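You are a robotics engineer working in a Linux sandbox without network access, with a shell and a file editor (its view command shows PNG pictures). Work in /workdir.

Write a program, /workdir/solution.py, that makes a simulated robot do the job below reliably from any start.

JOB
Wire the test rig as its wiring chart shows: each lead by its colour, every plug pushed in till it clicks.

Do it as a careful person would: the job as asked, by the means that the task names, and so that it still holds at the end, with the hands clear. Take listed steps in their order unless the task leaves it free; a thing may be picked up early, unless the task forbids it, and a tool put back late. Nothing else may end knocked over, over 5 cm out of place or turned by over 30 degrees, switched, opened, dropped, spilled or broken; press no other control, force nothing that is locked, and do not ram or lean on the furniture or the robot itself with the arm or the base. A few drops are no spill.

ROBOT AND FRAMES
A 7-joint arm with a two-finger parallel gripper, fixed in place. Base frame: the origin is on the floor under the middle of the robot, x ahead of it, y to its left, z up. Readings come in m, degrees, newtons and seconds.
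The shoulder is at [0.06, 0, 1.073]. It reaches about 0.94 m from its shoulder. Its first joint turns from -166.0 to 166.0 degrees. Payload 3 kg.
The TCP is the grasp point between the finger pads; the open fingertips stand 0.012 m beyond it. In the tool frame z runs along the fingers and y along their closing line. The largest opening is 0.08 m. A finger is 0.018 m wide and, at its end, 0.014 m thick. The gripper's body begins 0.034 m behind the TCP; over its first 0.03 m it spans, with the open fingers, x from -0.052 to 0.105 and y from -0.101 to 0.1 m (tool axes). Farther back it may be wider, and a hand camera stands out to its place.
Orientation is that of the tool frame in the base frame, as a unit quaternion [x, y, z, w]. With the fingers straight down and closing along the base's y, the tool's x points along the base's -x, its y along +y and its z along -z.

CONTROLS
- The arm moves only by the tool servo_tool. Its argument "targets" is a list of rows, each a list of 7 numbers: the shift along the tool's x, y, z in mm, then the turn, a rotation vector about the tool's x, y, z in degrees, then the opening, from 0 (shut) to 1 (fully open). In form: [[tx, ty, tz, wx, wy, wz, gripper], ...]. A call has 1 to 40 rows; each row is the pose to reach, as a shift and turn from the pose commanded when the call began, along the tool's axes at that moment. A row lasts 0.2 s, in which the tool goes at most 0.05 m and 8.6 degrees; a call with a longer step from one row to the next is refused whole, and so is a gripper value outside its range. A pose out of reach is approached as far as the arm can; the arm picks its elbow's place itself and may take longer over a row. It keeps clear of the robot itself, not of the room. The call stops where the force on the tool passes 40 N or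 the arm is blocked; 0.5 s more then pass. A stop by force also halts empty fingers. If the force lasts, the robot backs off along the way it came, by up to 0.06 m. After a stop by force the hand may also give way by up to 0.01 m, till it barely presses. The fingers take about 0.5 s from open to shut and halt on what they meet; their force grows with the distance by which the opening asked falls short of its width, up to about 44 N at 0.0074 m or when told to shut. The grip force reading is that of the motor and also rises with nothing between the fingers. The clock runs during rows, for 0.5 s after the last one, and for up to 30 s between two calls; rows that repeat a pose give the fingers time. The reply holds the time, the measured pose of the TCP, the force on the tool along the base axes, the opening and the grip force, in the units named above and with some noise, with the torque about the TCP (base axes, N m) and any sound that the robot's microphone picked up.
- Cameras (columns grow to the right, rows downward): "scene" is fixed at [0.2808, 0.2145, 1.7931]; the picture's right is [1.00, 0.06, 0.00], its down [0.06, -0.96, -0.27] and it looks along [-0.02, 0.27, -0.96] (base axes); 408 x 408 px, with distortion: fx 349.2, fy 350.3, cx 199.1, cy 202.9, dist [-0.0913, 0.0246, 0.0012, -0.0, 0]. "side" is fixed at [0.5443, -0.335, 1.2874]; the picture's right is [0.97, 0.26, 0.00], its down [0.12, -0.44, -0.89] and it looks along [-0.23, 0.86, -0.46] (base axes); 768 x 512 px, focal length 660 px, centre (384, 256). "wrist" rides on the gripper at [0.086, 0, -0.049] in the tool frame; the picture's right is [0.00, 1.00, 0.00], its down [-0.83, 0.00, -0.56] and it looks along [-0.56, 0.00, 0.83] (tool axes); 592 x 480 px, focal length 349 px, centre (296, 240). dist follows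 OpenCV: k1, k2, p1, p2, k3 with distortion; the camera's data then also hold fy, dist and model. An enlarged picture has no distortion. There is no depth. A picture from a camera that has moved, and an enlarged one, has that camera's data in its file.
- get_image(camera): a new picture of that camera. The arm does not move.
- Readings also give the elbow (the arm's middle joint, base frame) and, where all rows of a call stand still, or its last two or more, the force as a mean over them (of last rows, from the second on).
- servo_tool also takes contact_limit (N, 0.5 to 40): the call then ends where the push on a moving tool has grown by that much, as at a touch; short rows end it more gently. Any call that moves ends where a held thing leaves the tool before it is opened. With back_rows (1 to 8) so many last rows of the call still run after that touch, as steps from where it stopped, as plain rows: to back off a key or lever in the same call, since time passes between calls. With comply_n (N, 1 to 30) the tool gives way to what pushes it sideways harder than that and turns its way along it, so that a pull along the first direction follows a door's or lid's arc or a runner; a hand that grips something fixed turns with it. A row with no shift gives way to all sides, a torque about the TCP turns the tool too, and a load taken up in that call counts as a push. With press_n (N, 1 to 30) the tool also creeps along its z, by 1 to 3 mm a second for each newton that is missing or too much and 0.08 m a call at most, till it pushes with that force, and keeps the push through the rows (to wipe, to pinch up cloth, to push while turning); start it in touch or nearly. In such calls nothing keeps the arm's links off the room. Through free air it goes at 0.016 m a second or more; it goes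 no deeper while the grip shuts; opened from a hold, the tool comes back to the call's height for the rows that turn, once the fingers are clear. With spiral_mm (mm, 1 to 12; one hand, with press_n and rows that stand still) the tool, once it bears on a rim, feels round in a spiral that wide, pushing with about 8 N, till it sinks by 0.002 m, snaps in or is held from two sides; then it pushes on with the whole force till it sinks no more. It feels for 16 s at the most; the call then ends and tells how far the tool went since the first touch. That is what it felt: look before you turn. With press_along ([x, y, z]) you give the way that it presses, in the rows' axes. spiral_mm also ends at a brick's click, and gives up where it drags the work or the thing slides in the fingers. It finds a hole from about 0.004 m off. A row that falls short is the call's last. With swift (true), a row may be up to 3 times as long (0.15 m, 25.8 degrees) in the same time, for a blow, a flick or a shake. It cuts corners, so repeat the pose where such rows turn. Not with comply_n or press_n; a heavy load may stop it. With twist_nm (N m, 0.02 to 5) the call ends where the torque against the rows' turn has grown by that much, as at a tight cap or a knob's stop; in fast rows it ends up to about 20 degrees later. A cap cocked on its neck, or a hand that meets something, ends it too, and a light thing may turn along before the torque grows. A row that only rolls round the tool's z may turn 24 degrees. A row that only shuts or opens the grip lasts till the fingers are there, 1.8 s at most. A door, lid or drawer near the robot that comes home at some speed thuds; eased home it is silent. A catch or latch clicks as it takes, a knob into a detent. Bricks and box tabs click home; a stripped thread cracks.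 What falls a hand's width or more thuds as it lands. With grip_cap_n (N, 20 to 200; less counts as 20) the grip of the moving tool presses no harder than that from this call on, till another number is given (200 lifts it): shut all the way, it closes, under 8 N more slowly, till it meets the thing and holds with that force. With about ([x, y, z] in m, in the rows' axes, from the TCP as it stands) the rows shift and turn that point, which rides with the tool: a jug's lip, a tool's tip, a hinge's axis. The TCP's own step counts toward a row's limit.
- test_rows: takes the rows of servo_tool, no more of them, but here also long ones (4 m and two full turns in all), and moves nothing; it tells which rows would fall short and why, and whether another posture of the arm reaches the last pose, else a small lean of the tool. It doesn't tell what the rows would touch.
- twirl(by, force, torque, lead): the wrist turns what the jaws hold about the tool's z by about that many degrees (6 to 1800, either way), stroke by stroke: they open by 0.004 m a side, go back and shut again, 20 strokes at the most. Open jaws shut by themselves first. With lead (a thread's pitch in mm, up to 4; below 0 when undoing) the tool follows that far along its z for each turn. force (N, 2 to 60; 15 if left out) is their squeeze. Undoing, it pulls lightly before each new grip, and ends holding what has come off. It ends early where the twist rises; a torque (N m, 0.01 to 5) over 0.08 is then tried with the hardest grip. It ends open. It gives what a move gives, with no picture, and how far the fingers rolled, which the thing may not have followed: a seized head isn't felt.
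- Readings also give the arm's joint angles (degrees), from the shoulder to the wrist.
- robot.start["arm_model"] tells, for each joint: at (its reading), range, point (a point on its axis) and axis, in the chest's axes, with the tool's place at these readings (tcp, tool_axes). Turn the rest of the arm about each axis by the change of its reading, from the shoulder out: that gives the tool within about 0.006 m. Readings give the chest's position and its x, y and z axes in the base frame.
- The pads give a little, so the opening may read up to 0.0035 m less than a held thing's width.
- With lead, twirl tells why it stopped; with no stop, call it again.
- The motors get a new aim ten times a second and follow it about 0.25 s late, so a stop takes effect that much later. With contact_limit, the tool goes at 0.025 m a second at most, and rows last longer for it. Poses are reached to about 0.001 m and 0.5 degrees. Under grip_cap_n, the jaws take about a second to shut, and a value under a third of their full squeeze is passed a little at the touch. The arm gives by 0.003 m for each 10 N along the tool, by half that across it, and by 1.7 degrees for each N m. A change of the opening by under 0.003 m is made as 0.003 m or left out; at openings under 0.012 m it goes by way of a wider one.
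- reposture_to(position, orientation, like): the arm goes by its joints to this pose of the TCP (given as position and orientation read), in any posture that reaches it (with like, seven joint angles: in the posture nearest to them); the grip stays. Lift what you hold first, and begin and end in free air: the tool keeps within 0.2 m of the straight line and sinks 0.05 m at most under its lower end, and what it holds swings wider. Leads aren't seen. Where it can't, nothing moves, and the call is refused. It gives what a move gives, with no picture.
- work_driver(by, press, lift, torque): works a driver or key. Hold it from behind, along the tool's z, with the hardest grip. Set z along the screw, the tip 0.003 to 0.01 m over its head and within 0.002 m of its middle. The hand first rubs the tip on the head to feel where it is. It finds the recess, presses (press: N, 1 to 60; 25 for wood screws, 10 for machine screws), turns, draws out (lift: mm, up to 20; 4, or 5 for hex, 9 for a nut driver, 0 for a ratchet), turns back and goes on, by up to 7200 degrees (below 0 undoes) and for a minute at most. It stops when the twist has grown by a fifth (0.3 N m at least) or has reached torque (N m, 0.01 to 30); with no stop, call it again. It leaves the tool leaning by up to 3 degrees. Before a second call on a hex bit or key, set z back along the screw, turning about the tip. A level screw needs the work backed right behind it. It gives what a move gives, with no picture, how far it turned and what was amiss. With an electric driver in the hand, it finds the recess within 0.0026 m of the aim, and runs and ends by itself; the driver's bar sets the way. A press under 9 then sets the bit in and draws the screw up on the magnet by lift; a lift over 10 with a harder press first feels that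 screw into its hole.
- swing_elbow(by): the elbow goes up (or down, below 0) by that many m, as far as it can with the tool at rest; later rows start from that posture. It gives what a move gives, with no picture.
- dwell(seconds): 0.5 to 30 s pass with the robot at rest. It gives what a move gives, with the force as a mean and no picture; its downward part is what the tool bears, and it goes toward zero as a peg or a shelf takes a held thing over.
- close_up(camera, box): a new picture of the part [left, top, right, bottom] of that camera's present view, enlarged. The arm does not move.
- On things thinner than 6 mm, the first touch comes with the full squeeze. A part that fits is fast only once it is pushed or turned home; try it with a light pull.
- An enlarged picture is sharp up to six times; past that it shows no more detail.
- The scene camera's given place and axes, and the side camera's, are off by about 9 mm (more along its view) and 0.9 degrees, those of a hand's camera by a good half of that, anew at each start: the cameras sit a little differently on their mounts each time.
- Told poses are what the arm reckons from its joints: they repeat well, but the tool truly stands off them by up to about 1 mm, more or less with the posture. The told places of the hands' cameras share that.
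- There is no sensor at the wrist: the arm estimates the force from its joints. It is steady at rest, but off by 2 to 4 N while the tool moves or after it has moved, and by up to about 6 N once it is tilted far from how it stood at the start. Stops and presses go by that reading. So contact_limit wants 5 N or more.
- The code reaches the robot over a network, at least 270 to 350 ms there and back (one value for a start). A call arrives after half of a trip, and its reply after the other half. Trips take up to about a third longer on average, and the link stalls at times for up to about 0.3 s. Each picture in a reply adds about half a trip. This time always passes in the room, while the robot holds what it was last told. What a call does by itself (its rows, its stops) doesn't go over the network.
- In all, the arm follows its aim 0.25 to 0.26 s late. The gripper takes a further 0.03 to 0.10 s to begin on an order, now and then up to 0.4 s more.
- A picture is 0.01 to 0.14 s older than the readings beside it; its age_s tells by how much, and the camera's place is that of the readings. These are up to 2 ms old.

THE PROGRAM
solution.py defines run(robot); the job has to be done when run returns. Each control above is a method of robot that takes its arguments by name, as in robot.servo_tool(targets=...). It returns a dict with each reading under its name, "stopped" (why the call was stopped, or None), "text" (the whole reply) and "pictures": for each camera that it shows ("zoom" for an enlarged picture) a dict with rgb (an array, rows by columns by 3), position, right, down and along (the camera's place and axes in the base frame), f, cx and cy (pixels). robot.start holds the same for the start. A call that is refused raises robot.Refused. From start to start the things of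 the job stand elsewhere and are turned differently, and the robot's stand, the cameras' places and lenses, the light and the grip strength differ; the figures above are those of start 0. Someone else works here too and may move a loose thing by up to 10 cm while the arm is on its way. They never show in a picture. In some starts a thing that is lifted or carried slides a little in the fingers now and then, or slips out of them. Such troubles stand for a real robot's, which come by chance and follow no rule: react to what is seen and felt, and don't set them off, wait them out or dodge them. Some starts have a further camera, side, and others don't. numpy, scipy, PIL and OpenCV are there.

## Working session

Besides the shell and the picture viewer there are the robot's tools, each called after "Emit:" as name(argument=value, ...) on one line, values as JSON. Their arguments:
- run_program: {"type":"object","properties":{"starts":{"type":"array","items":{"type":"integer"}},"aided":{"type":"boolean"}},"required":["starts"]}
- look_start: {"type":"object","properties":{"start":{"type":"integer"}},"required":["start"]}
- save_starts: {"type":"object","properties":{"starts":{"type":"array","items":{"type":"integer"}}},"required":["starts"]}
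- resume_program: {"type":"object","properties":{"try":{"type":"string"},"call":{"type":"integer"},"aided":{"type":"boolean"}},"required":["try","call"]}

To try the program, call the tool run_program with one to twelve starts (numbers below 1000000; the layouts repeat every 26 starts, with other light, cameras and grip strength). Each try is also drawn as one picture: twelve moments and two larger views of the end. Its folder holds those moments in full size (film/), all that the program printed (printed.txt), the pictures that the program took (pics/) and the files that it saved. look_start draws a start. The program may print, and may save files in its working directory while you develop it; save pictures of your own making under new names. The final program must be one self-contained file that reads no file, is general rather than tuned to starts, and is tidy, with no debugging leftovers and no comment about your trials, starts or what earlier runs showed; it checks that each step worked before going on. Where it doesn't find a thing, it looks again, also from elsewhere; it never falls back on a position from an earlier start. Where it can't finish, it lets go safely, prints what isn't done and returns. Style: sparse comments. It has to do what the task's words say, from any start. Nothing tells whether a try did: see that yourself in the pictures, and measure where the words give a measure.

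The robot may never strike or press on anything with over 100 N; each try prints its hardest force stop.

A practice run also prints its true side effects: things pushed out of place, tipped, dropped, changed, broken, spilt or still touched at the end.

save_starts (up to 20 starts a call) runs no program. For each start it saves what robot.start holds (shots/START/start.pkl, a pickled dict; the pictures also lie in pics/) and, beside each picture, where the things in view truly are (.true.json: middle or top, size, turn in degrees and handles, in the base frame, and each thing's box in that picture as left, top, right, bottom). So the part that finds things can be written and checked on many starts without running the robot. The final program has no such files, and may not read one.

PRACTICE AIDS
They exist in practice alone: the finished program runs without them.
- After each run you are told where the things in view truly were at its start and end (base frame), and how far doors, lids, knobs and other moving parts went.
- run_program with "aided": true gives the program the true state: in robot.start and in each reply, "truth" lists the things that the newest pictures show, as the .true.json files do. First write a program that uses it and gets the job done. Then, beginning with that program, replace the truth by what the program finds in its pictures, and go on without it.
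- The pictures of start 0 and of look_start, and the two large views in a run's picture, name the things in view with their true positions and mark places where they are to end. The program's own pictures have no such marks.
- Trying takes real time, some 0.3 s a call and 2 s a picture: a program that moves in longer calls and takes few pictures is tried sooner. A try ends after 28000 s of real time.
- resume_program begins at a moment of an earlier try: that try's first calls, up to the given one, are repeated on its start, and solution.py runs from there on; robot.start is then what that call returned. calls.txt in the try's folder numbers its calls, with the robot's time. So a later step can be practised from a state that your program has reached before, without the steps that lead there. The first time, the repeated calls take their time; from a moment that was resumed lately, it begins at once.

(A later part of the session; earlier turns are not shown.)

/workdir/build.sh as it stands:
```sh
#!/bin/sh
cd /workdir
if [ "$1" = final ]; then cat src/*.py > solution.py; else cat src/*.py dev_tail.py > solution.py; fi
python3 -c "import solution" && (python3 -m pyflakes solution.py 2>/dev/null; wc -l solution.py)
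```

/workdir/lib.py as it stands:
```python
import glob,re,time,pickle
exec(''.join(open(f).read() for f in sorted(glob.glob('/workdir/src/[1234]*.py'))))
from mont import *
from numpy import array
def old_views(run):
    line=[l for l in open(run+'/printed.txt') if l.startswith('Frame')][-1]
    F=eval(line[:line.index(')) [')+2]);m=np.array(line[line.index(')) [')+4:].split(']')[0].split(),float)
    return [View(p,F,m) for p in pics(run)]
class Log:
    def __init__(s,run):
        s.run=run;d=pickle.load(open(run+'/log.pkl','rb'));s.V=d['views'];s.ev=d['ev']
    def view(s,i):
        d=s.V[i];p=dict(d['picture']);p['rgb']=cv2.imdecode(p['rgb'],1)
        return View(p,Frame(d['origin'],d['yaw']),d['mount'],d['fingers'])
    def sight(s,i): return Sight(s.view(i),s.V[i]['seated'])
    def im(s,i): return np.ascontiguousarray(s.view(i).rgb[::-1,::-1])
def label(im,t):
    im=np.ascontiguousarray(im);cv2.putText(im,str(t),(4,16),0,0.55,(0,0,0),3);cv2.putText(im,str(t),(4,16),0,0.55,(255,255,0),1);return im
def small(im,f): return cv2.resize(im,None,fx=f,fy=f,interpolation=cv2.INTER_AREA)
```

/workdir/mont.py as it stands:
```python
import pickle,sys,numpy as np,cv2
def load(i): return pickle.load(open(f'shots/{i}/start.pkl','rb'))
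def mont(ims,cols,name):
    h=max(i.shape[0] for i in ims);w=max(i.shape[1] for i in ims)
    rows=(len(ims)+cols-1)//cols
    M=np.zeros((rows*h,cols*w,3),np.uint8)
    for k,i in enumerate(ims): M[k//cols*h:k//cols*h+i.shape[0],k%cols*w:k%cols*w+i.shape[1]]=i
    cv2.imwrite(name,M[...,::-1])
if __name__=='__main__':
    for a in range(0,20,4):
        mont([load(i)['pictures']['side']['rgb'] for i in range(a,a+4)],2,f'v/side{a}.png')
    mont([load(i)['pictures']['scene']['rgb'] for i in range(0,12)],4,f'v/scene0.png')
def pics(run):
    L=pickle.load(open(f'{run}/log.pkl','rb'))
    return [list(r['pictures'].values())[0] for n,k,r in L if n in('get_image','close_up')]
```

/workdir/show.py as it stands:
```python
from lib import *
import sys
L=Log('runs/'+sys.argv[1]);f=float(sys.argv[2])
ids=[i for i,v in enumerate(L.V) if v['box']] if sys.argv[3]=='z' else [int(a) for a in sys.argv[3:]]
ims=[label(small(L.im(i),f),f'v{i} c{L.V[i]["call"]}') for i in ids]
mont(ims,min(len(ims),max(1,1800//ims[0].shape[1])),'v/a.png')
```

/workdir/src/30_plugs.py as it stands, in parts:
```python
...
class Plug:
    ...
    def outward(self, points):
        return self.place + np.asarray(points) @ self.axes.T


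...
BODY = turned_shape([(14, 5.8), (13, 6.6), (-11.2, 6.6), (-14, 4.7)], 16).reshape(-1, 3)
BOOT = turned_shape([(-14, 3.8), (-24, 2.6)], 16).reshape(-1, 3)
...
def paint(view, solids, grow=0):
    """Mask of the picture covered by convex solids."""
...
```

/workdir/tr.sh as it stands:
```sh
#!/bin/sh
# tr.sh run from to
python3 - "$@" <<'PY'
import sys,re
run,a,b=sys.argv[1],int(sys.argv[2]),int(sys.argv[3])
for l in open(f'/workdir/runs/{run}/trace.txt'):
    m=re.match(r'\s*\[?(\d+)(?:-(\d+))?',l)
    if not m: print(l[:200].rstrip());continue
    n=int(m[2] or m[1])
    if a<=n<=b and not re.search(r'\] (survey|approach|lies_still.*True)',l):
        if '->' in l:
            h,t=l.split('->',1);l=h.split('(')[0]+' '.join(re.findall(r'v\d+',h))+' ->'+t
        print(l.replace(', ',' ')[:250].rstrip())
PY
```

Emit:
resume_program(try="029_start299", call=495)

```text
start 299: the program ran to its end; ended at 1182 s after 24 calls; force stops 0; side effects: none; picture: runs/030_start299/film.png
truly, at the start (base frame, m): blue lead middle [0.385, 0.468, 0.743]; blue plug middle [0.486, 0.487, 0.746], turned -94.0 degrees; blue plug middle [0.479, 0.433, 0.747], turned -95.0 degrees; yellow lead middle [0.475, 0.425, 0.743]; yellow plug middle [0.576, 0.443, 0.746], turned -95.0 degrees; yellow plug middle [0.572, 0.391, 0.746], turned -95.0 degrees; white lead middle [0.477, 0.279, 0.743]; white plug middle [0.56, 0.34, 0.746], turned -68.0 degrees; white plug middle [0.579, 0.292, 0.746], turned -68.0 degrees; green lead middle [0.491, 0.179, 0.744]; green plug middle [0.581, 0.223, 0.746], turned -78.0 degrees; green plug middle [0.592, 0.172, 0.746], turned -81.0 degrees; orange lead middle [0.497, 0.096, 0.744]; orange plug middle [0.597,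 0.095, 0.747], turned -107.0 degrees; orange plug middle [0.585, 0.043, 0.746], turned -105.0 degrees; red lead middle [0.441, -0.06, 0.743]
truly, at the end (base frame, m): blue lead middle [0.395, 0.464, 0.743]; blue plug middle [0.486, 0.487, 0.746], turned -94.0 degrees; blue plug middle [0.498, 0.43, 0.747], turned -98.0 degrees; yellow lead middle [0.536, 0.428, 0.761]; yellow plug middle [0.633, 0.49, 0.782], turned -90.0 degrees; yellow plug middle [0.633, 0.374, 0.782], turned -90.0 degrees; white lead middle [0.614, 0.234, 0.825]; white plug middle [0.633, 0.322, 0.782], turned -89.0 degrees; white plug middle [0.633, 0.154, 0.782], turned -91.0 degrees; green lead middle [0.547, 0.161, 0.759]; green plug middle [0.63, 0.269, 0.781], turned -87.0 degrees; green plug middle [0.631, 0.09, 0.782], turned -91.0 degrees; orange lead middle [0.59, 0.152, 0.774]; orange plug middle [0.631, 0.218, 0.782], turned -91.0 degrees; orange plug middle [0.631, 0.027, 0.782], turned -92.0 degrees; red lead middle [0.536, -0.058, 0.762]
seated 10 tows {} fails cpu 4 real 50
```

```bash
cd /workdir && ./tr.sh 030_start299 0 600; python3 show.py 030_start299 1 0 1 3 4
```

```text
   497 t1144 let_go [334.9 -12.7 51.0] F [0.7 -3.7 0.4] w 21.8
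   498 t1150 let_go [335.2 -21.2 151.6] F [-0.9 -0.9 -4.1] w 22.1  stopped in row 4: the force on the tool changed by
   499 t1151 nudge [336.4 -20.9 141.4] F [1.9 0.2 -0.4] w 22.1
   500 t1152 nudge [331.2 -25.3 141.1] F [2.0 2.0 0.0] w 22.1
   501 t1153 nudge [326.8 -30.3 141.5] F [1.8 1.9 -1.3] w 22.1
   502 t1155 let_go [325.8 -34.7 163.1] F [-0.4 1.0 -3.4] w 22.4  stopped in row 2: the force on the tool changed by
   503 t1157 nudge [327.3 -34.0 152.7] F [0.9 1.8 0.4] w 22.1
   504 t1158 nudge [325.0 -28.8 152.5] F [1.5 0.2 0.0] w 22.1
   505 t1159 nudge [322.6 -24.5 151.9] F [0.8 0.9 -0.1] w 22.1
   506 t1162 let_go [322.7 -39.4 200.1] F [1.9 1.5 -0.9] w 22.1
[510-510] seat_of v2 -> <yellow [-12.0 -16.6 42.4] yaw -33.0 pitch 0.0 s 0.17>
[510-510] seat_of v2 -> <yellow [63.2 -14.0 42.4] yaw 0.0 pitch 0.0 s 0.52>
[510-510] seat_of v2 -> <yellow [138.9 -18.6 37.8] yaw 33.0 pitch 12.0 s 0.16>
[512-512] seat_of v3 -> <yellow [179.5 -13.8 42.4] yaw 0.0 pitch 0.0 s 0.55>
[512-512] seat_of v3 -> <white [231.8 -13.8 42.4] yaw 0.0 pitch 0.0 s 0.49>
[512-512] seat_of v3 -> <green [285.0 -15.0 42.4] yaw 0.0 pitch 0.0 s 0.47>
[514-514] seat_of v4 -> <orange [335.0 -12.2 42.4] yaw 0.0 pitch 0.0 s 0.85>
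[514-514] seat_of v4 -> <orange [399.0 -12.8 42.4] yaw 0.0 pitch 0.0 s 0.65>
[514-514] seat_of v4 -> <green [463.0 -13.8 42.4] yaw 0.0 pitch 0.0 s 0.48>
[516-516] seat_of v5 -> <orange [526.5 -14.0 42.4] yaw 0.0 pitch 0.0 s 0.50>
[516-516] seat_of v5 -> <red [579.8 -13.5 42.4] yaw 0.0 pitch 0.0 s 0.48>
[516-516] seat_of v5 -> <red [643.5 -13.5 42.4] yaw 0.0 pitch 0.0 s 0.53>
[508-516] inspect  -> None
[516-516] lay_down  -> None
   517 t1179 let_go [582.9 -96.4 198.0] F [0.9 1.1 0.1] w 79.5
[516-519] withdraw  -> None
```

View /workdir/v/a.png

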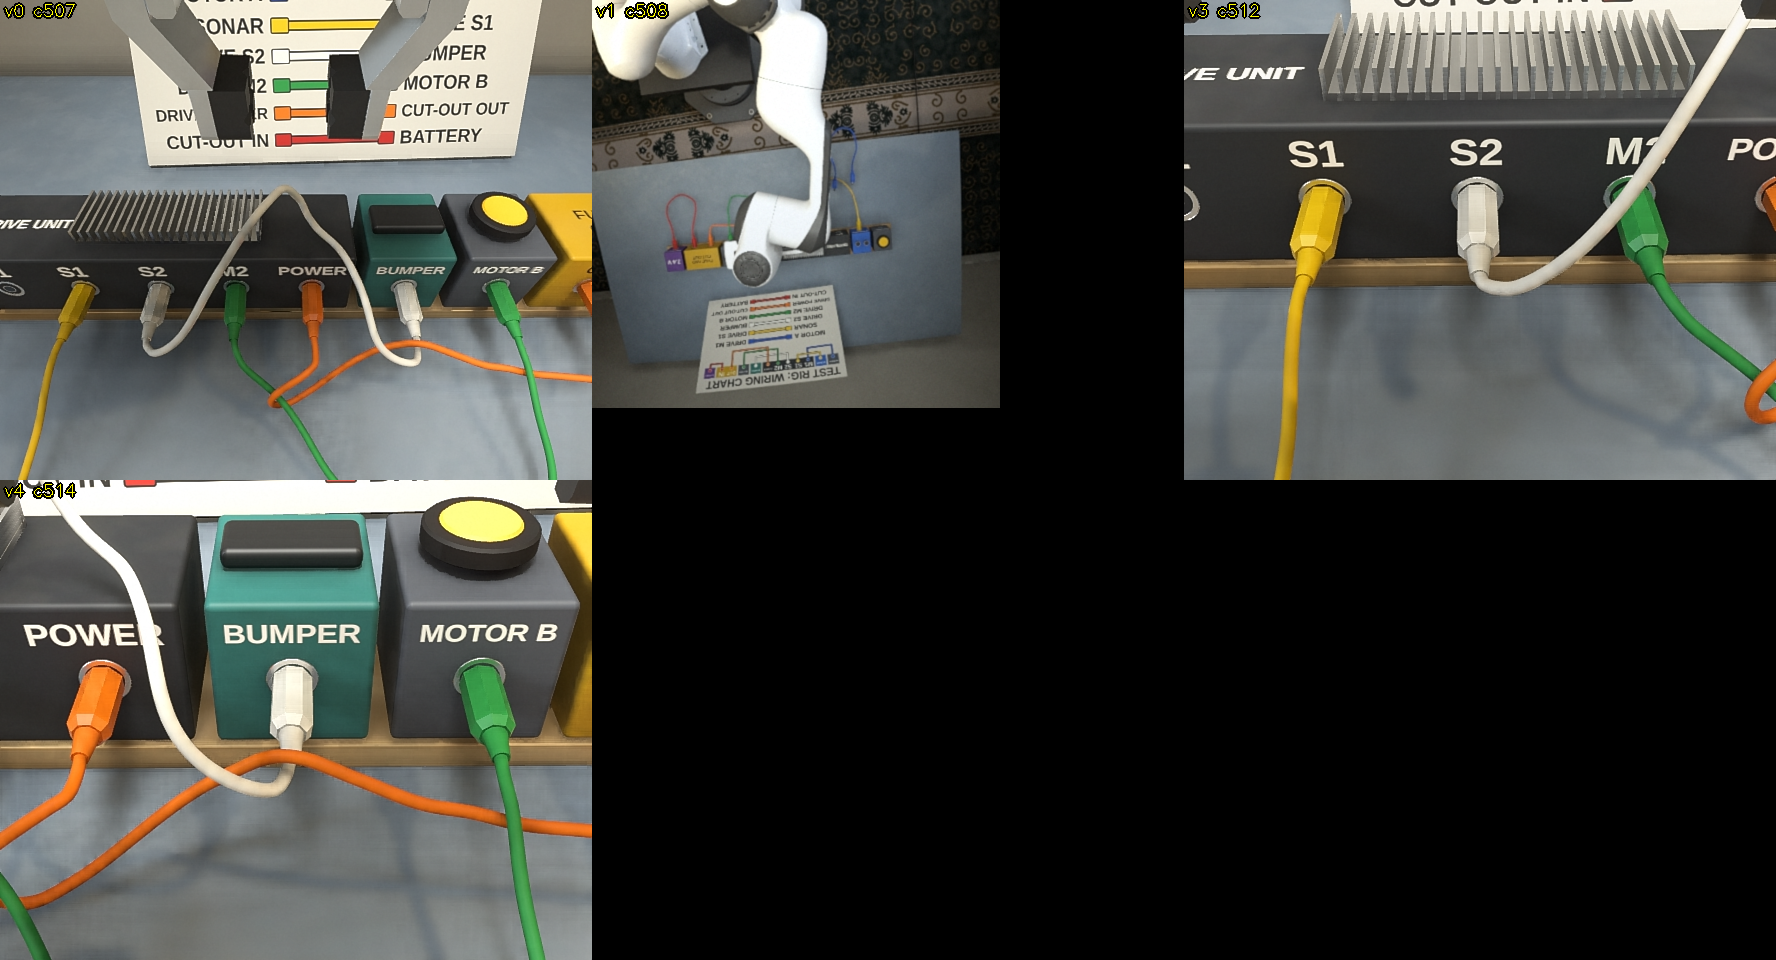

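```bash
cd /workdir && ./build.sh
```

```text
1550 solution.py
```

Emit:
run_program(starts=[359,385,411,351,377,403,361,347,348,344])

```text
start 359: the program ran to its end; ended at 1710 s after 726 calls; force stops 0; side effects: none; picture: runs/031_start359/film.png
truly, at the start (base frame, m): blue lead middle [0.464, 0.508, 0.744]; blue plug middle [0.547, 0.567, 0.746], turned -70.0 degrees; blue plug middle [0.563, 0.518, 0.747], turned -70.0 degrees; yellow lead middle [0.532, 0.527, 0.75]; yellow plug middle [0.586, 0.469, 0.748], turned 63.0 degrees; yellow plug middle [0.576, 0.432, 0.747], turned 13.0 degrees; white lead middle [0.493, 0.276, 0.744]; white plug middle [0.569, 0.345, 0.746], turned -62.0 degrees; white plug middle [0.593, 0.299, 0.746], turned -62.0 degrees; green lead middle [0.439, 0.249, 0.743]; green plug middle [0.538, 0.228, 0.747], turned -117.0 degrees; green plug middle [0.514, 0.182, 0.746], turned -117.0 degrees; orange lead middle [0.466, 0.077, 0.743]; orange plug middle [0.567, 0.083, 0.746], turned -102.0 degrees; orange plug middle [0.556, 0.032, 0.746], turned -102.0 degrees; red lead middle [0.483, -0.135, 0.743]
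truly, at the end (base frame, m): blue lead middle [0.579, 0.51, 0.781]; blue plug middle [0.631, 0.554, 0.782], turned -90.0 degrees; blue plug middle [0.631, 0.426, 0.781], turned -92.0 degrees; yellow lead middle [0.608, 0.478, 0.78]; yellow plug middle [0.633, 0.374, 0.782], turned 89.0 degrees; yellow plug middle [0.633, 0.49, 0.782], turned 90.0 degrees; white lead middle [0.542, 0.237, 0.76]; white plug middle [0.633, 0.322, 0.782], turned -90.0 degrees; white plug middle [0.633, 0.154, 0.782], turned -90.0 degrees; green lead middle [0.544, 0.18, 0.766]; green plug middle [0.631, 0.27, 0.782], turned -90.0 degrees; green plug middle [0.631, 0.09, 0.782], turned -90.0 degrees; orange lead middle [0.544, 0.121, 0.763]; orange plug middle [0.631, 0.218, 0.782], turned -90.0 degrees; orange plug middle [0.631, 0.026, 0.782], turned -90.0 degrees; red lead middle [0.536, -0.058, 0.762]
seated 12 tows {} fails b2@293 b2@311 y1@377 cpu 174 real 1762

start 385: the program ran to its end; ended at 1367 s after 574 calls; force stops 0; side effects: none; picture: runs/031_start385/film.png
truly, at the start (base frame, m): blue lead middle [0.464, 0.508, 0.744]; blue plug middle [0.547, 0.567, 0.746], turned -70.0 degrees; blue plug middle [0.563, 0.518, 0.747], turned -70.0 degrees; yellow lead middle [0.532, 0.527, 0.75]; yellow plug middle [0.586, 0.469, 0.748], turned 63.0 degrees; yellow plug middle [0.576, 0.432, 0.747], turned 13.0 degrees; white lead middle [0.493, 0.276, 0.744]; white plug middle [0.569, 0.345, 0.746], turned -62.0 degrees; white plug middle [0.593, 0.299, 0.746], turned -62.0 degrees; green lead middle [0.439, 0.249, 0.743]; green plug middle [0.538, 0.228, 0.747], turned -117.0 degrees; green plug middle [0.514, 0.182, 0.746], turned -117.0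 degrees; orange lead middle [0.466, 0.077, 0.743]; orange plug middle [0.567, 0.083, 0.746], turned -102.0 degrees; orange plug middle [0.556, 0.032, 0.746], turned -102.0 degrees; red lead middle [0.483, -0.135, 0.743]
truly, at the end (base frame, m): blue lead middle [0.536, 0.49, 0.766]; blue plug middle [0.631, 0.554, 0.782], turned -90.0 degrees; blue plug middle [0.631, 0.426, 0.782], turned -90.0 degrees; yellow lead middle [0.537, 0.433, 0.764]; yellow plug middle [0.633, 0.374, 0.782], turned 90.0 degrees; yellow plug middle [0.633, 0.49, 0.782], turned 90.0 degrees; white lead middle [0.542, 0.237, 0.76]; white plug middle [0.633, 0.322, 0.782], turned -90.0 degrees; white plug middle [0.633, 0.154, 0.782], turned -90.0 degrees; green lead middle [0.544, 0.179, 0.765]; green plug middle [0.631, 0.27, 0.782], turned -90.0 degrees; green plug middle [0.631, 0.09, 0.782], turned -90.0 degrees; orange lead middle [0.545, 0.122, 0.763]; orange plug middle [0.631, 0.218, 0.782], turned -90.0 degrees; orange plug middle [0.631, 0.026, 0.782], turned -90.0 degrees; red lead middle [0.536, -0.058, 0.762]
seated 12 tows {} fails y3@312 cpu 125 real 1297

start 411: the program ran to its end; ended at 1371 s after 575 calls; force stops 0; side effects: none; picture: runs/031_start411/film.png
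truly, at the start (base frame, m): blue lead middle [0.464, 0.508, 0.744]; blue plug middle [0.547, 0.567, 0.746], turned -70.0 degrees; blue plug middle [0.563, 0.518, 0.747], turned -70.0 degrees; yellow lead middle [0.532, 0.527, 0.75]; yellow plug middle [0.586, 0.469, 0.748], turned 63.0 degrees; yellow plug middle [0.576, 0.432, 0.747], turned 13.0 degrees; white lead middle [0.493, 0.276, 0.744]; white plug middle [0.569, 0.345, 0.746], turned -62.0 degrees; white plug middle [0.593, 0.299, 0.746], turned -62.0 degrees; green lead middle [0.439, 0.249, 0.743]; green plug middle [0.538, 0.228, 0.747], turned -117.0 degrees; green plug middle [0.514, 0.182, 0.746], turned -117.0 degrees; orange lead middle [0.466, 0.077, 0.743]; orange plug middle [0.567, 0.083, 0.746], turned -102.0 degrees; orange plug middle [0.556, 0.032, 0.746], turned -102.0 degrees; red lead middle [0.483, -0.135, 0.743]
truly, at the end (base frame, m): blue lead middle [0.539, 0.492, 0.766]; blue plug middle [0.631, 0.554, 0.782], turned -90.0 degrees; blue plug middle [0.631, 0.426, 0.782], turned -90.0 degrees; yellow lead middle [0.537, 0.432, 0.764]; yellow plug middle [0.633, 0.374, 0.782], turned 90.0 degrees; yellow plug middle [0.633, 0.49, 0.782], turned 90.0 degrees; white lead middle [0.542, 0.238, 0.76]; white plug middle [0.633, 0.322, 0.782], turned -90.0 degrees; white plug middle [0.633, 0.154, 0.782], turned -91.0 degrees; green lead middle [0.544, 0.18, 0.766]; green plug middle [0.631, 0.27, 0.782], turned -90.0 degrees; green plug middle [0.631, 0.09, 0.782], turned -90.0 degrees; orange lead middle [0.544, 0.122, 0.763]; orange plug middle [0.631, 0.218, 0.782], turned -90.0 degrees; orange plug middle [0.631, 0.026, 0.782], turned -90.0 degrees; red lead middle [0.536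, -0.058, 0.762]
seated 12 tows {} fails cpu 125 real 1296

start 351: the program ran to its end; ended at 1342 s after 563 calls; force stops 0; side effects: none; picture: runs/031_start351/film.png
truly, at the start (base frame, m): blue lead middle [0.385, 0.468, 0.743]; blue plug middle [0.486, 0.487, 0.746], turned -94.0 degrees; blue plug middle [0.479, 0.433, 0.747], turned -95.0 degrees; yellow lead middle [0.475, 0.425, 0.743]; yellow plug middle [0.576, 0.443, 0.746], turned -95.0 degrees; yellow plug middle [0.572, 0.391, 0.746], turned -95.0 degrees; white lead middle [0.477, 0.279, 0.743]; white plug middle [0.56, 0.34, 0.746], turned -68.0 degrees; white plug middle [0.579, 0.292, 0.746], turned -68.0 degrees; green lead middle [0.491, 0.179, 0.744]; green plug middle [0.581, 0.223, 0.746], turned -78.0 degrees; green plug middle [0.592, 0.172, 0.746], turned -81.0 degrees; orange lead middle [0.497, 0.096, 0.744]; orange plug middle [0.597, 0.095, 0.747], turned -107.0 degrees; orange plug middle [0.585, 0.043, 0.746], turned -105.0 degrees; red lead middle [0.441, -0.06, 0.743]
truly, at the end (base frame, m): blue lead middle [0.536, 0.489, 0.769]; blue plug middle [0.631, 0.554, 0.782], turned -90.0 degrees; blue plug middle [0.631, 0.426, 0.782], turned -90.0 degrees; yellow lead middle [0.538, 0.436, 0.765]; yellow plug middle [0.633, 0.49, 0.782], turned -90.0 degrees; yellow plug middle [0.633, 0.374, 0.782], turned -90.0 degrees; white lead middle [0.543, 0.234, 0.765]; white plug middle [0.633, 0.322, 0.782], turned -90.0 degrees; white plug middle [0.633, 0.154, 0.782], turned -90.0 degrees; green lead middle [0.543, 0.179, 0.761]; green plug middle [0.631, 0.27, 0.782], turned -90.0 degrees; green plug middle [0.631, 0.09, 0.782], turned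 -90.0 degrees; orange lead middle [0.551, 0.118, 0.761]; orange plug middle [0.631, 0.218, 0.782], turned -90.0 degrees; orange plug middle [0.631, 0.026, 0.782], turned -90.0 degrees; red lead middle [0.536, -0.058, 0.762]
seated 12 tows {} fails cpu 112 real 1318

start 377: the program ran to its end; ended at 1287 s after 563 calls; force stops 0; side effects: none; picture: runs/031_start377/film.png
truly, at the start (base frame, m): blue lead middle [0.385, 0.468, 0.743]; blue plug middle [0.486, 0.487, 0.746], turned -94.0 degrees; blue plug middle [0.479, 0.433, 0.747], turned -95.0 degrees; yellow lead middle [0.475, 0.425, 0.743]; yellow plug middle [0.576, 0.443, 0.746], turned -95.0 degrees; yellow plug middle [0.572, 0.391, 0.746], turned -95.0 degrees; white lead middle [0.477, 0.279, 0.743]; white plug middle [0.56, 0.34, 0.746], turned -68.0 degrees; white plug middle [0.579, 0.292, 0.746], turned -68.0 degrees; green lead middle [0.491, 0.179, 0.744]; green plug middle [0.581, 0.223, 0.746], turned -78.0 degrees; green plug middle [0.592, 0.172, 0.746], turned -81.0 degrees; orange lead middle [0.497, 0.096, 0.744]; orange plug middle [0.597, 0.095, 0.747], turned -107.0 degrees; orange plug middle [0.585, 0.043, 0.746], turned -105.0 degrees; red lead middle [0.441, -0.06, 0.743]
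truly, at the end (base frame, m): blue lead middle [0.537, 0.49, 0.763]; blue plug middle [0.631, 0.554, 0.782], turned -90.0 degrees; blue plug middle [0.631, 0.426, 0.782], turned -90.0 degrees; yellow lead middle [0.537, 0.432, 0.761]; yellow plug middle [0.633, 0.49, 0.782], turned -90.0 degrees; yellow plug middle [0.633, 0.374, 0.782], turned -90.0 degrees; white lead middle [0.541, 0.238, 0.764]; white plug middle [0.633, 0.322, 0.782], turned -90.0 degrees; white plug middle [0.633, 0.154, 0.782], turned -90.0 degrees; green lead middle [0.547, 0.164, 0.764]; green plug middle [0.631, 0.27, 0.782], turned -90.0 degrees; green plug middle [0.631, 0.09, 0.782], turned -90.0 degrees; orange lead middle [0.577, 0.143, 0.771]; orange plug middle [0.631, 0.026, 0.782], turned -90.0 degrees; orange plug middle [0.631, 0.218, 0.782], turned -90.0 degrees; red lead middle [0.536, -0.058, 0.763]
seated 12 tows {} fails cpu 104 real 1248

start 403: the program ran to its end; ended at 1397 s after 640 calls; force stops 0; side effects: none; picture: runs/031_start403/film.png
truly, at the start (base frame, m): blue lead middle [0.385, 0.468, 0.743]; blue plug middle [0.486, 0.487, 0.746], turned -94.0 degrees; blue plug middle [0.479, 0.433, 0.747], turned -95.0 degrees; yellow lead middle [0.475, 0.425, 0.743]; yellow plug middle [0.576, 0.443, 0.746], turned -95.0 degrees; yellow plug middle [0.572, 0.391, 0.746], turned -95.0 degrees; white lead middle [0.477, 0.279, 0.743]; white plug middle [0.56, 0.34, 0.746], turned -68.0 degrees; white plug middle [0.579, 0.292, 0.746], turned -68.0 degrees; green lead middle [0.491, 0.179, 0.744]; green plug middle [0.581, 0.223, 0.746], turned -78.0 degrees; green plug middle [0.592, 0.172, 0.746], turned -81.0 degrees; orange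 lead middle [0.497, 0.096, 0.744]; orange plug middle [0.597, 0.095, 0.747], turned -107.0 degrees; orange plug middle [0.585, 0.043, 0.746], turned -105.0 degrees; red lead middle [0.441, -0.06, 0.743]
truly, at the end (base frame, m): blue lead middle [0.537, 0.49, 0.764]; blue plug middle [0.631, 0.554, 0.782], turned -90.0 degrees; blue plug middle [0.631, 0.426, 0.782], turned -90.0 degrees; yellow lead middle [0.537, 0.432, 0.761]; yellow plug middle [0.633, 0.49, 0.782], turned -90.0 degrees; yellow plug middle [0.633, 0.374, 0.782], turned -90.0 degrees; white lead middle [0.542, 0.237, 0.763]; white plug middle [0.633, 0.322, 0.782], turned -90.0 degrees; white plug middle [0.633, 0.154, 0.782], turned -90.0 degrees; green lead middle [0.543, 0.18, 0.762]; green plug middle [0.631, 0.27, 0.782], turned -90.0 degrees; green plug middle [0.631, 0.09, 0.782], turned -91.0 degrees; orange lead middle [0.545, 0.121, 0.761]; orange plug middle [0.631, 0.218, 0.782], turned -90.0 degrees; orange plug middle [0.631, 0.026, 0.782], turned -90.0 degrees; red lead middle [0.536, -0.058, 0.762]
seated 12 tows {} fails w7@179 w7@192 w7@205 w7@218 w7@231 cpu 127 real 1327

start 361: the program ran to its end; ended at 1257 s after 546 calls; force stops 0; side effects: none; picture: runs/031_start361/film.png
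truly, at the start (base frame, m): blue lead middle [-0.036, 0.738, 0.743]; blue plug middle [0.058, 0.773, 0.746], turned -84.0 degrees; blue plug middle [0.064, 0.722, 0.746], turned -84.0 degrees; yellow lead middle [0.098, 0.519, 0.743]; yellow plug middle [0.146, 0.61, 0.746], turned -42.0 degrees; yellow plug middle [0.185, 0.575, 0.746], turned -42.0 degrees; white lead middle [0.199, 0.404, 0.743]; white plug middle [0.23, 0.503, 0.746], turned -32.0 degrees; white plug middle [0.274, 0.475, 0.746], turned -32.0 degrees; green lead middle [0.331, 0.34, 0.743]; green plug middle [0.331, 0.441, 0.746], turned -16.0 degrees; green plug middle [0.381, 0.427, 0.746], turned -15.0 degrees; orange lead middle [0.384, 0.298, 0.745]; orange plug middle [0.435, 0.38, 0.747], turned -45.0 degrees; orange plug middle [0.465, 0.359, 0.746], turned -41.0 degrees; red lead middle [0.4, 0.232, 0.744]
truly, at the end (base frame, m): blue lead middle [0.105, 0.656, 0.764]; blue plug middle [0.125, 0.767, 0.782], turned -45.0 degrees; blue plug middle [0.216, 0.676, 0.782], turned -45.0 degrees; yellow lead middle [0.145, 0.615, 0.762]; yellow plug middle [0.172, 0.723, 0.782], turned -45.0 degrees; yellow plug middle [0.254, 0.641, 0.782], turned -45.0 degrees; white lead middle [0.285, 0.481, 0.761]; white plug middle [0.291, 0.604, 0.782], turned -45.0 degrees; white plug middle [0.409, 0.486, 0.782], turned -45.0 degrees; green lead middle [0.329, 0.439, 0.764]; green plug middle [0.326, 0.566, 0.782], turned -45.0 degrees; green plug middle [0.453, 0.439, 0.782], turned -45.0 degrees; orange lead middle [0.382, 0.392, 0.768]; orange plug middle [0.363, 0.529, 0.782], turned -45.0 degrees; orange plug middle [0.498, 0.394, 0.782], turned -45.0 degrees; red lead middle [0.477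, 0.293, 0.763]
seated 12 tows {} fails cpu 97 real 1222

start 347: the program ran to its end; ended at 1258 s after 542 calls; force stops 0; side effects: none; picture: runs/031_start347/film.png
truly, at the start (base frame, m): blue lead middle [0.434, 0.543, 0.743]; blue plug middle [0.534, 0.531, 0.746], turned -112.0 degrees; blue plug middle [0.515, 0.483, 0.746], turned -112.0 degrees; yellow lead middle [0.439, 0.428, 0.743]; yellow plug middle [0.541, 0.407, 0.746], turned -117.0 degrees; yellow plug middle [0.511, 0.349, 0.747], turned -125.0 degrees; white lead middle [0.492, 0.332, 0.743]; white plug middle [0.594, 0.351, 0.746], turned -95.0 degrees; white plug middle [0.59, 0.299, 0.746], turned -94.0 degrees; green lead middle [0.436, 0.187, 0.743]; green plug middle [0.536, 0.181, 0.746], turned -109.0 degrees; green plug middle [0.519, 0.131, 0.746], turned -109.0 degrees; orange lead middle [0.443, 0.029, 0.743]; orange plug middle [0.538, 0.064, 0.746], turned -85.0 degrees; orange plug middle [0.543, 0.012, 0.746], turned -85.0 degrees; red lead middle [0.425, -0.13, 0.743]
truly, at the end (base frame, m): blue lead middle [0.538, 0.49, 0.761]; blue plug middle [0.631, 0.554, 0.782], turned -90.0 degrees; blue plug middle [0.631, 0.426, 0.782], turned -90.0 degrees; yellow lead middle [0.539, 0.441, 0.762]; yellow plug middle [0.633, 0.49, 0.782], turned -90.0 degrees; yellow plug middle [0.633, 0.374, 0.782], turned -90.0 degrees; white lead middle [0.541, 0.239, 0.765]; white plug middle [0.633, 0.322, 0.782], turned -90.0 degrees; white plug middle [0.633, 0.154, 0.782], turned -90.0 degrees; green lead middle [0.543, 0.179, 0.76]; green plug middle [0.631, 0.27, 0.782], turned -90.0 degrees; green plug middle [0.631, 0.09, 0.782], turned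 -90.0 degrees; orange lead middle [0.545, 0.123, 0.764]; orange plug middle [0.631, 0.218, 0.782], turned -90.0 degrees; orange plug middle [0.631, 0.026, 0.782], turned -90.0 degrees; red lead middle [0.536, -0.058, 0.762]
seated 12 tows {} fails cpu 99 real 1171

start 348: the program ran to its end; ended at 1238 s after 546 calls; force stops 0; side effects: none; picture: runs/031_start348/film.png
truly, at the start (base frame, m): blue lead middle [0.575, 0.483, 0.743]; blue plug middle [0.672, 0.512, 0.746], turned -88.0 degrees; blue plug middle [0.674, 0.46, 0.746], turned -88.0 degrees; yellow lead middle [0.544, 0.399, 0.743]; yellow plug middle [0.652, 0.411, 0.746], turned -93.0 degrees; yellow plug middle [0.634, 0.373, 0.746], turned -90.0 degrees; white lead middle [0.584, 0.304, 0.743]; white plug middle [0.688, 0.309, 0.746], turned -100.0 degrees; white plug middle [0.675, 0.259, 0.746], turned -102.0 degrees; green lead middle [0.535, 0.136, 0.743]; green plug middle [0.628, 0.175, 0.746], turned -82.0 degrees; green plug middle [0.635, 0.123, 0.746], turned -82.0 degrees; orange lead middle [0.566, -0.014, 0.744]; orange plug middle [0.665, 0.034, 0.746], turned -73.0 degrees; orange plug middle [0.657, -0.023, 0.747], turned -76.0 degrees; red lead middle [0.58, -0.094, 0.744]
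truly, at the end (base frame, m): blue lead middle [0.638, 0.44, 0.761]; blue plug middle [0.731, 0.504, 0.782], turned -90.0 degrees; blue plug middle [0.731, 0.376, 0.782], turned -90.0 degrees; yellow lead middle [0.637, 0.379, 0.762]; yellow plug middle [0.733, 0.44, 0.782], turned -90.0 degrees; yellow plug middle [0.733, 0.324, 0.782], turned -90.0 degrees; white lead middle [0.644, 0.198, 0.766]; white plug middle [0.733, 0.272, 0.782], turned -90.0 degrees; white plug middle [0.733, 0.104, 0.782], turned -90.0 degrees; green lead middle [0.644, 0.131, 0.76]; green plug middle [0.731, 0.22, 0.782], turned -90.0 degrees; green plug middle [0.731, 0.04, 0.782], turned -90.0 degrees; orange lead middle [0.647, 0.075, 0.764]; orange plug middle [0.731, 0.168, 0.782], turned -90.0 degrees; orange plug middle [0.731, -0.024, 0.782], turned -90.0 degrees; red lead middle [0.638, -0.102, 0.763]
seated 12 tows {} fails cpu 95 real 1206

start 344: the program ran to its end; ended at 1279 s after 562 calls; force stops 0; side effects: none; picture: runs/031_start344/film.png
truly, at the start (base frame, m): blue lead middle [0.754, 0.059, 0.743]; blue plug middle [0.818, -0.019, 0.746], turned -156.0 degrees; blue plug middle [0.771, -0.04, 0.746], turned -156.0 degrees; yellow lead middle [0.649, 0.019, 0.743]; yellow plug middle [0.711, -0.063, 0.746], turned -158.0 degrees; yellow plug middle [0.663, -0.083, 0.746], turned -158.0 degrees; white lead middle [0.558, -0.111, 0.743]; white plug middle [0.649, -0.159, 0.746], turned -133.0 degrees; white plug middle [0.614, -0.197, 0.746], turned -133.0 degrees; green lead middle [0.473, -0.168, 0.743]; green plug middle [0.518, -0.258, 0.746], turned -168.0 degrees; green plug middle [0.467, -0.269, 0.746], turned -168.0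 degrees; orange lead middle [0.307, -0.305, 0.744]; orange plug middle [0.408, -0.324, 0.746], turned -111.0 degrees; orange plug middle [0.39, -0.343, 0.747], turned -98.0 degrees; red lead middle [0.264, -0.381, 0.744]
truly, at the end (base frame, m): blue lead middle [0.727, -0.037, 0.766]; blue plug middle [0.838, -0.054, 0.782], turned -135.0 degrees; blue plug middle [0.747, -0.145, 0.782], turned -135.0 degrees; yellow lead middle [0.686, -0.074, 0.761]; yellow plug middle [0.794, -0.101, 0.782], turned -135.0 degrees; yellow plug middle [0.712, -0.183, 0.782], turned -135.0 degrees; white lead middle [0.551, -0.215, 0.761]; white plug middle [0.675, -0.22, 0.782], turned -135.0 degrees; white plug middle [0.557, -0.339, 0.782], turned -135.0 degrees; green lead middle [0.51, -0.258, 0.764]; green plug middle [0.637, -0.255, 0.782], turned -135.0 degrees; green plug middle [0.51, -0.382, 0.782], turned -135.0 degrees; orange lead middle [0.463, -0.31, 0.768]; orange plug middle [0.6, -0.292, 0.782], turned -135.0 degrees; orange plug middle [0.464, -0.428, 0.782], turned -135.0 degrees; red lead middle [0.365, -0.406, 0.763]
seated 12 tows {} fails cpu 102 real 1219
```

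```bash
cd /workdir; ./tr.sh 031_start403 172 262
```

```text
   172 t394 press [231.6 -18.9 50.7] F [2.2 -22.9 4.0] w 12.1 snap
   173 t396 press [231.7 -18.9 50.7] F [2.1 -23.7 2.7] w 12.1
[169-173] push_home  -> True
[166-173] insert  -> True
[152-173] connect  -> True
   174 t398 let_go [231.7 -19.0 50.7] F [-1.1 -0.4 -0.5] w 22.1
   175 t405 let_go [232.5 -53.6 194.0] F [-1.4 -0.4 -0.5] w 22.1
[175-179] next_plug  -> (<white [264.8 -53.7 6.5] yaw 6.0 pitch 0.0 s 1.00> 7)
[183-183] place_plug v45 v46 -> <white [265.8 -56.0 8.7] yaw 7.4 pitch 0.4 s 0.77>
[183-183] plan v45 v46 -> <G [269.0 -80.1 13.6] yaw 7 tilt 4 open 16 TOW ([280.8 -99.4 13.6] 0) cost 0.32>
   184 t418 approach [269.1 -80.3 110.5] F [-0.7 -1.2 0.3] w 80.0
[185-185] lies_still v47 -> False
[179-185] connect  -> False
   186 t423 let_go [269.7 -86.9 199.8] F [-0.8 -0.9 -0.8] w 80.0
[188-188] seat_of v48 -> <green [387.8 -16.9 39.5] yaw -33.0 pitch 8.0 s 0.20>
[186-188] inspect  -> None
[188-192] next_plug  -> (<white [265.1 -53.1 6.5] yaw 6.0 pitch 0.0 s 0.99> 7)
[196-196] place_plug v51 v52 -> <white [265.9 -56.0 8.6] yaw 7.4 pitch 1.0 s 0.79>
[196-196] plan v51 v52 -> <G [269.1 -80.2 13.3] yaw 7 tilt 4 open 16 TOW ([280.9 -99.4 13.6] 0) cost 0.32>
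   197 t440 approach [269.8 -79.2 110.3] F [-0.4 -0.3 0.1] w 80.0
[198-198] lies_still v53 -> False
[192-198] connect  -> False
   199 t445 let_go [270.3 -85.8 199.7] F [-0.8 0.1 -0.5] w 80.0
[201-201] seat_of v54 -> <white [388.5 -16.8 39.5] yaw -33.0 pitch 8.0 s 0.20>
[199-201] inspect  -> None
[201-205] next_plug  -> (<white [264.4 -53.6 6.5] yaw 6.0 pitch 0.0 s 0.99> 7)
[209-209] place_plug v57 v58 -> <white [265.7 -55.9 8.6] yaw 7.6 pitch 1.0 s 0.76>
[209-209] plan v57 v58 -> <G [269.0 -80.0 13.3] yaw 8 tilt 4 open 16 TOW ([280.7 -99.4 13.6] 0) cost 0.28>
   210 t461 approach [269.0 -79.8 110.5] F [0.5 0.1 -0.7] w 80.0
[211-211] lies_still v59 -> False
[205-211] connect  -> False
   212 t466 let_go [269.3 -86.6 199.6] F [-0.6 -0.1 0.0] w 80.0
[214-214] seat_of v60 -> <white [388.3 -17.2 39.5] yaw -33.0 pitch 8.0 s 0.20>
[212-214] inspect  -> None
[214-218] next_plug  -> (<white [264.7 -54.4 6.5] yaw 6.0 pitch 0.0 s 0.99> 7)
[222-222] place_plug v63 v64 -> <white [266.0 -55.9 8.9] yaw 7.4 pitch -0.2 s 0.82>
[222-222] plan v63 v64 -> <G [269.1 -80.0 14.1] yaw 7 tilt 4 open 16 TOW ([281.0 -99.4 13.6] 0) cost 0.33>
   223 t482 approach [268.7 -79.9 110.2] F [0.5 -1.4 0.5] w 80.0
[224-224] lies_still v65 -> False
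[218-224] connect  -> False
   225 t487 let_go [270.0 -86.4 200.0] F [-0.1 -1.4 -0.6] w 80.0
[227-227] seat_of v66 -> <green [388.5 -16.8 39.5] yaw -33.0 pitch 8.0 s 0.20>
[225-227] inspect  -> None
[227-231] next_plug  -> (<white [264.8 -53.5 6.5] yaw 6.0 pitch 0.0 s 0.98> 7)
[235-235] place_plug v69 v70 -> <white [265.8 -55.7 8.5] yaw 7.5 pitch 1.1 s 0.78>
[235-235] plan v69 v70 -> <G [269.0 -79.9 13.1] yaw 8 tilt 4 open 16 TOW ([280.8 -99.4 13.6] 0) cost 0.32>
   236 t504 approach [269.1 -80.4 109.6] F [-0.3 -0.1 -0.1] w 80.0
[237-237] lies_still v71 -> False
[231-237] connect  -> False
   238 t508 let_go [269.8 -87.2 199.2] F [0.5 -1.8 -0.6] w 80.0
[240-240] seat_of v72 -> <green [388.1 -16.5 39.5] yaw -33.0 pitch 8.0 s 0.20>
[238-240] inspect  -> None
[240-244] next_plug  -> (<green [428.4 -125.7 6.5] yaw 36.0 pitch 0.0 s 1.00> 8)
[248-248] place_plug v75 v76 -> <green [427.2 -125.8 7.5] yaw 40.2 pitch -1.3 s 0.99>
[248-248] plan v75 v76 -> <G [482.4 -173.7 12.9] yaw 64 tilt 4 open 16 TOW ([572.4 -220.0 13.6] 64.2) cost 1.21>
   249 t531 approach [482.1 -174.0 110.0] F [0.1 0.3 -0.3] w 80.0
[250-250] plan v75 v76 v77 -> <G [475.4 -170.6 12.9] yaw 60 tilt 4 open 16 TOW ([595.4 -250.0 13.6] 60.4) cost 1.24>
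   251 t534 take [479.0 -172.4 72.7] F [-1.1 -0.4 -0.5] w 15.8
   252 t536 take [477.0 -171.5 42.5] F [-0.1 -0.7 0.3] w 15.8
   253 t537 take [476.4 -171.4 28.3] F [-0.6 -0.0 0.0] w 15.8
   254 t539 take [475.7 -170.7 16.2] F [-0.9 0.2 0.8] w 15.8
   255 t542 take [475.6 -170.9 13.0] F [-1.1 -0.3 1.2] w 15.8
   256 t543 take [475.6 -170.9 13.0] F [-1.1 -0.3 1.3] w 2.8
[250-256] take  -> True
   257 t550 connect [595.5 -250.0 14.5] F [-1.1 -0.9 2.0] w 2.8
[244-257] connect  -> True
   258 t551 let_go [595.4 -249.8 14.7] F [-1.1 -0.8 2.1] w 27.7
   259 t560 let_go [606.1 -255.9 200.2] F [-1.6 0.1 -0.7] w 27.7
```

```bash
cd /workdir && ./tr.sh 031_start359 200 700 | grep -E "connect|plan|carry ->|take  -> F|carry  -> F|stopped|pop|thud|insert  -> F" | awk '!/plan v[0-9]+ v[0-9]+ ->/' | cut -c1-190
```

```text
   206 t482 connect [447.2 -249.5 13.3] F [-0.6 -0.4 4.3] w 2.6
[193-206] connect  -> True
[221-221] plan v55 v56 v57 -> <G [45.0 -145.0 13.9] yaw 149 tilt 12 open 16 TOW ([75.8 -205.2 14.6] 150) cost 2.12>
   228 t538 connect [76.4 -205.3 14.7] F [0.9 0.8 0.6] w 2.3
[212-228] connect  -> True
[248-248] plan v64 v65 v66 -> <G [81.5 -214.8 13.7] yaw -8 tilt -10 open 16 TOW ([144.8 -250.5 14.4] 2.838) cost 3.41>
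   255 t609 connect [144.7 -250.3 15.3] F [0.6 0.7 -0.4] w 2.6
[242-255] connect  -> True
[275-275] plan v73 v74 v75 -> <G [32.9 -168.4 14.6] yaw 37 tilt 12 open 26  cost 0.05>
[269-289] connect  -> True
[299-299] plan v78 v79 v80 -> <G [82.7 -156.6 14.7] yaw -44 tilt 20 open 16 TOW ([85.2 -116.6 15.4] 0) cost 1.96>
   306 t732 take [81.5 -157.4 18.4] F [0.1 0.2 1.2] w 15.9  stopped in row 7: the force on the tool changed by
[301-306] take  -> False
[293-306] connect  -> False
[317-317] plan v83 v84 v85 -> <G [84.9 -152.9 13.7] yaw 132 tilt -10 open 16 TOW ([75.3 -109.8 14.4] 150) cost 2.28>
   322 t771 take [84.6 -153.0 17.4] F [2.1 1.0 1.5] w 16.1  stopped in row 7: the force on the tool changed by
[317-322] take  -> False
[311-322] connect  -> False
[333-333] plan v88 v89 v90 -> <G [3.6 -210.4 14.0] yaw 86 tilt 4 open 16 TOW ([-86.4 -220.0 13.6] 86.06) cost 3.61>
   341 t820 connect [-85.5 -216.6 15.3] F [2.6 4.3 0.5] w 2.6
[327-341] connect  -> True
[359-359] plan v96 v97 v98 -> <G [31.4 -164.4 14.6] yaw -74 tilt 12 open 26  cost 6.43>
[353-373] connect  -> True
[383-383] plan v101 v102 v103 -> None
[385-385] plan v101 v102 v103 v104 -> None
[377-385] connect  -> False
[396-396] plan v107 v108 v109 -> <G [186.5 -103.3 14.2] yaw 59 tilt 12 open 28 TOW ([156.0 -193.9 14.6] 150) cost 0.79>
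   403 t959 connect [156.3 -194.0 15.6] F [0.4 1.5 -0.2] w 12.5
[390-403] connect  -> True
[413-413] plan v111 v112 v113 -> <G [159.5 -192.0 14.6] yaw -76 tilt 12 open 26  cost 0.49>
[407-427] connect  -> True
[437-437] plan v116 v117 v118 -> <G [110.2 -104.3 55.1] yaw 137 tilt 4 open 16 TOW ([50.2 -190.0 13.6] 136.8) cost 4.61>
   444 t1064 connect [62.5 -174.3 25.9] F [2.1 3.7 1.1] w 2.1  stopped in row 5: the force on the tool changed by
[431-444] connect  -> True
   446 t1071 let_go [70.2 -165.8 132.8] F [3.2 3.1 -3.0] w 28.1  stopped in row 4: the force on the tool changed by
[458-458] plan v120 v121 v122 -> <G [201.5 -144.8 15.8] yaw -77 tilt 21 open 28  cost 1.52>
[452-472] connect  -> True
[482-482] plan v125 v126 v127 -> <G [471.1 -231.7 14.6] yaw -78 tilt 12 open 26  cost 0.16>
[476-496] connect  -> True
[506-506] plan v130 v131 v132 -> <G [371.7 -196.3 14.1] yaw 77 tilt 4 open 16 TOW ([371.7 -190.0 13.6] 76.77) cost 4.40>
   514 t1230 connect [371.9 -190.5 14.2] F [-0.4 0.3 -0.3] w 2.6
[500-514] connect  -> True
[524-524] plan v134 v135 v136 -> <G [374.0 -193.9 14.3] yaw 76 tilt 4 open 16 TOW ([374.0 -190.0 13.6] 75.69) cost 4.02>
   532 t1270 connect [374.2 -189.8 14.0] F [0.8 0.9 0.5] w 2.6
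[518-532] connect  -> True
[542-542] plan v138 v139 v140 -> <G [345.4 -180.3 13.9] yaw 35 tilt 12 open 16 TOW ([425.5 -235.1 14.6] 106.7) cost 4.46>
   549 t1312 connect [425.5 -235.4 14.8] F [-1.1 1.1 -0.3] w 2.6
[536-549] connect  -> True
[559-559] plan v142 v143 v144 -> <G [367.4 -161.3 15.1] yaw 18 tilt 17 open 26  cost 0.50>
[553-573] connect  -> True
```

```bash
cd /workdir && python3 - <<'E'
from lib import *
L=Log('runs/031_start403')
for name,n,a,r in L.ev:
    if name=='lies_still' and n==185:
        plug=Plug(**a[0][1]);s=L.sight(a[1][1])
im=s.view.rgb.copy();o=paint(s.view,[plug.outward(BODY),plug.outward(BOOT)])
c,_=cv2.findContours(o.astype(np.uint8),0,1);cv2.drawContours(im,c,-1,(255,0,255),1)
m=np.dstack([s.maps['white']*255]*3).astype(np.uint8);cv2.drawContours(m,c,-1,(255,0,255),1)
mont([im[::-1,::-1],m[::-1,::-1]],2,'v/a.png')
print(np.percentile(s.view.rgb[o][:,0],[5,25,50,75,95]))
E
```

```text
[ 76. 130. 145. 154. 162.]
```

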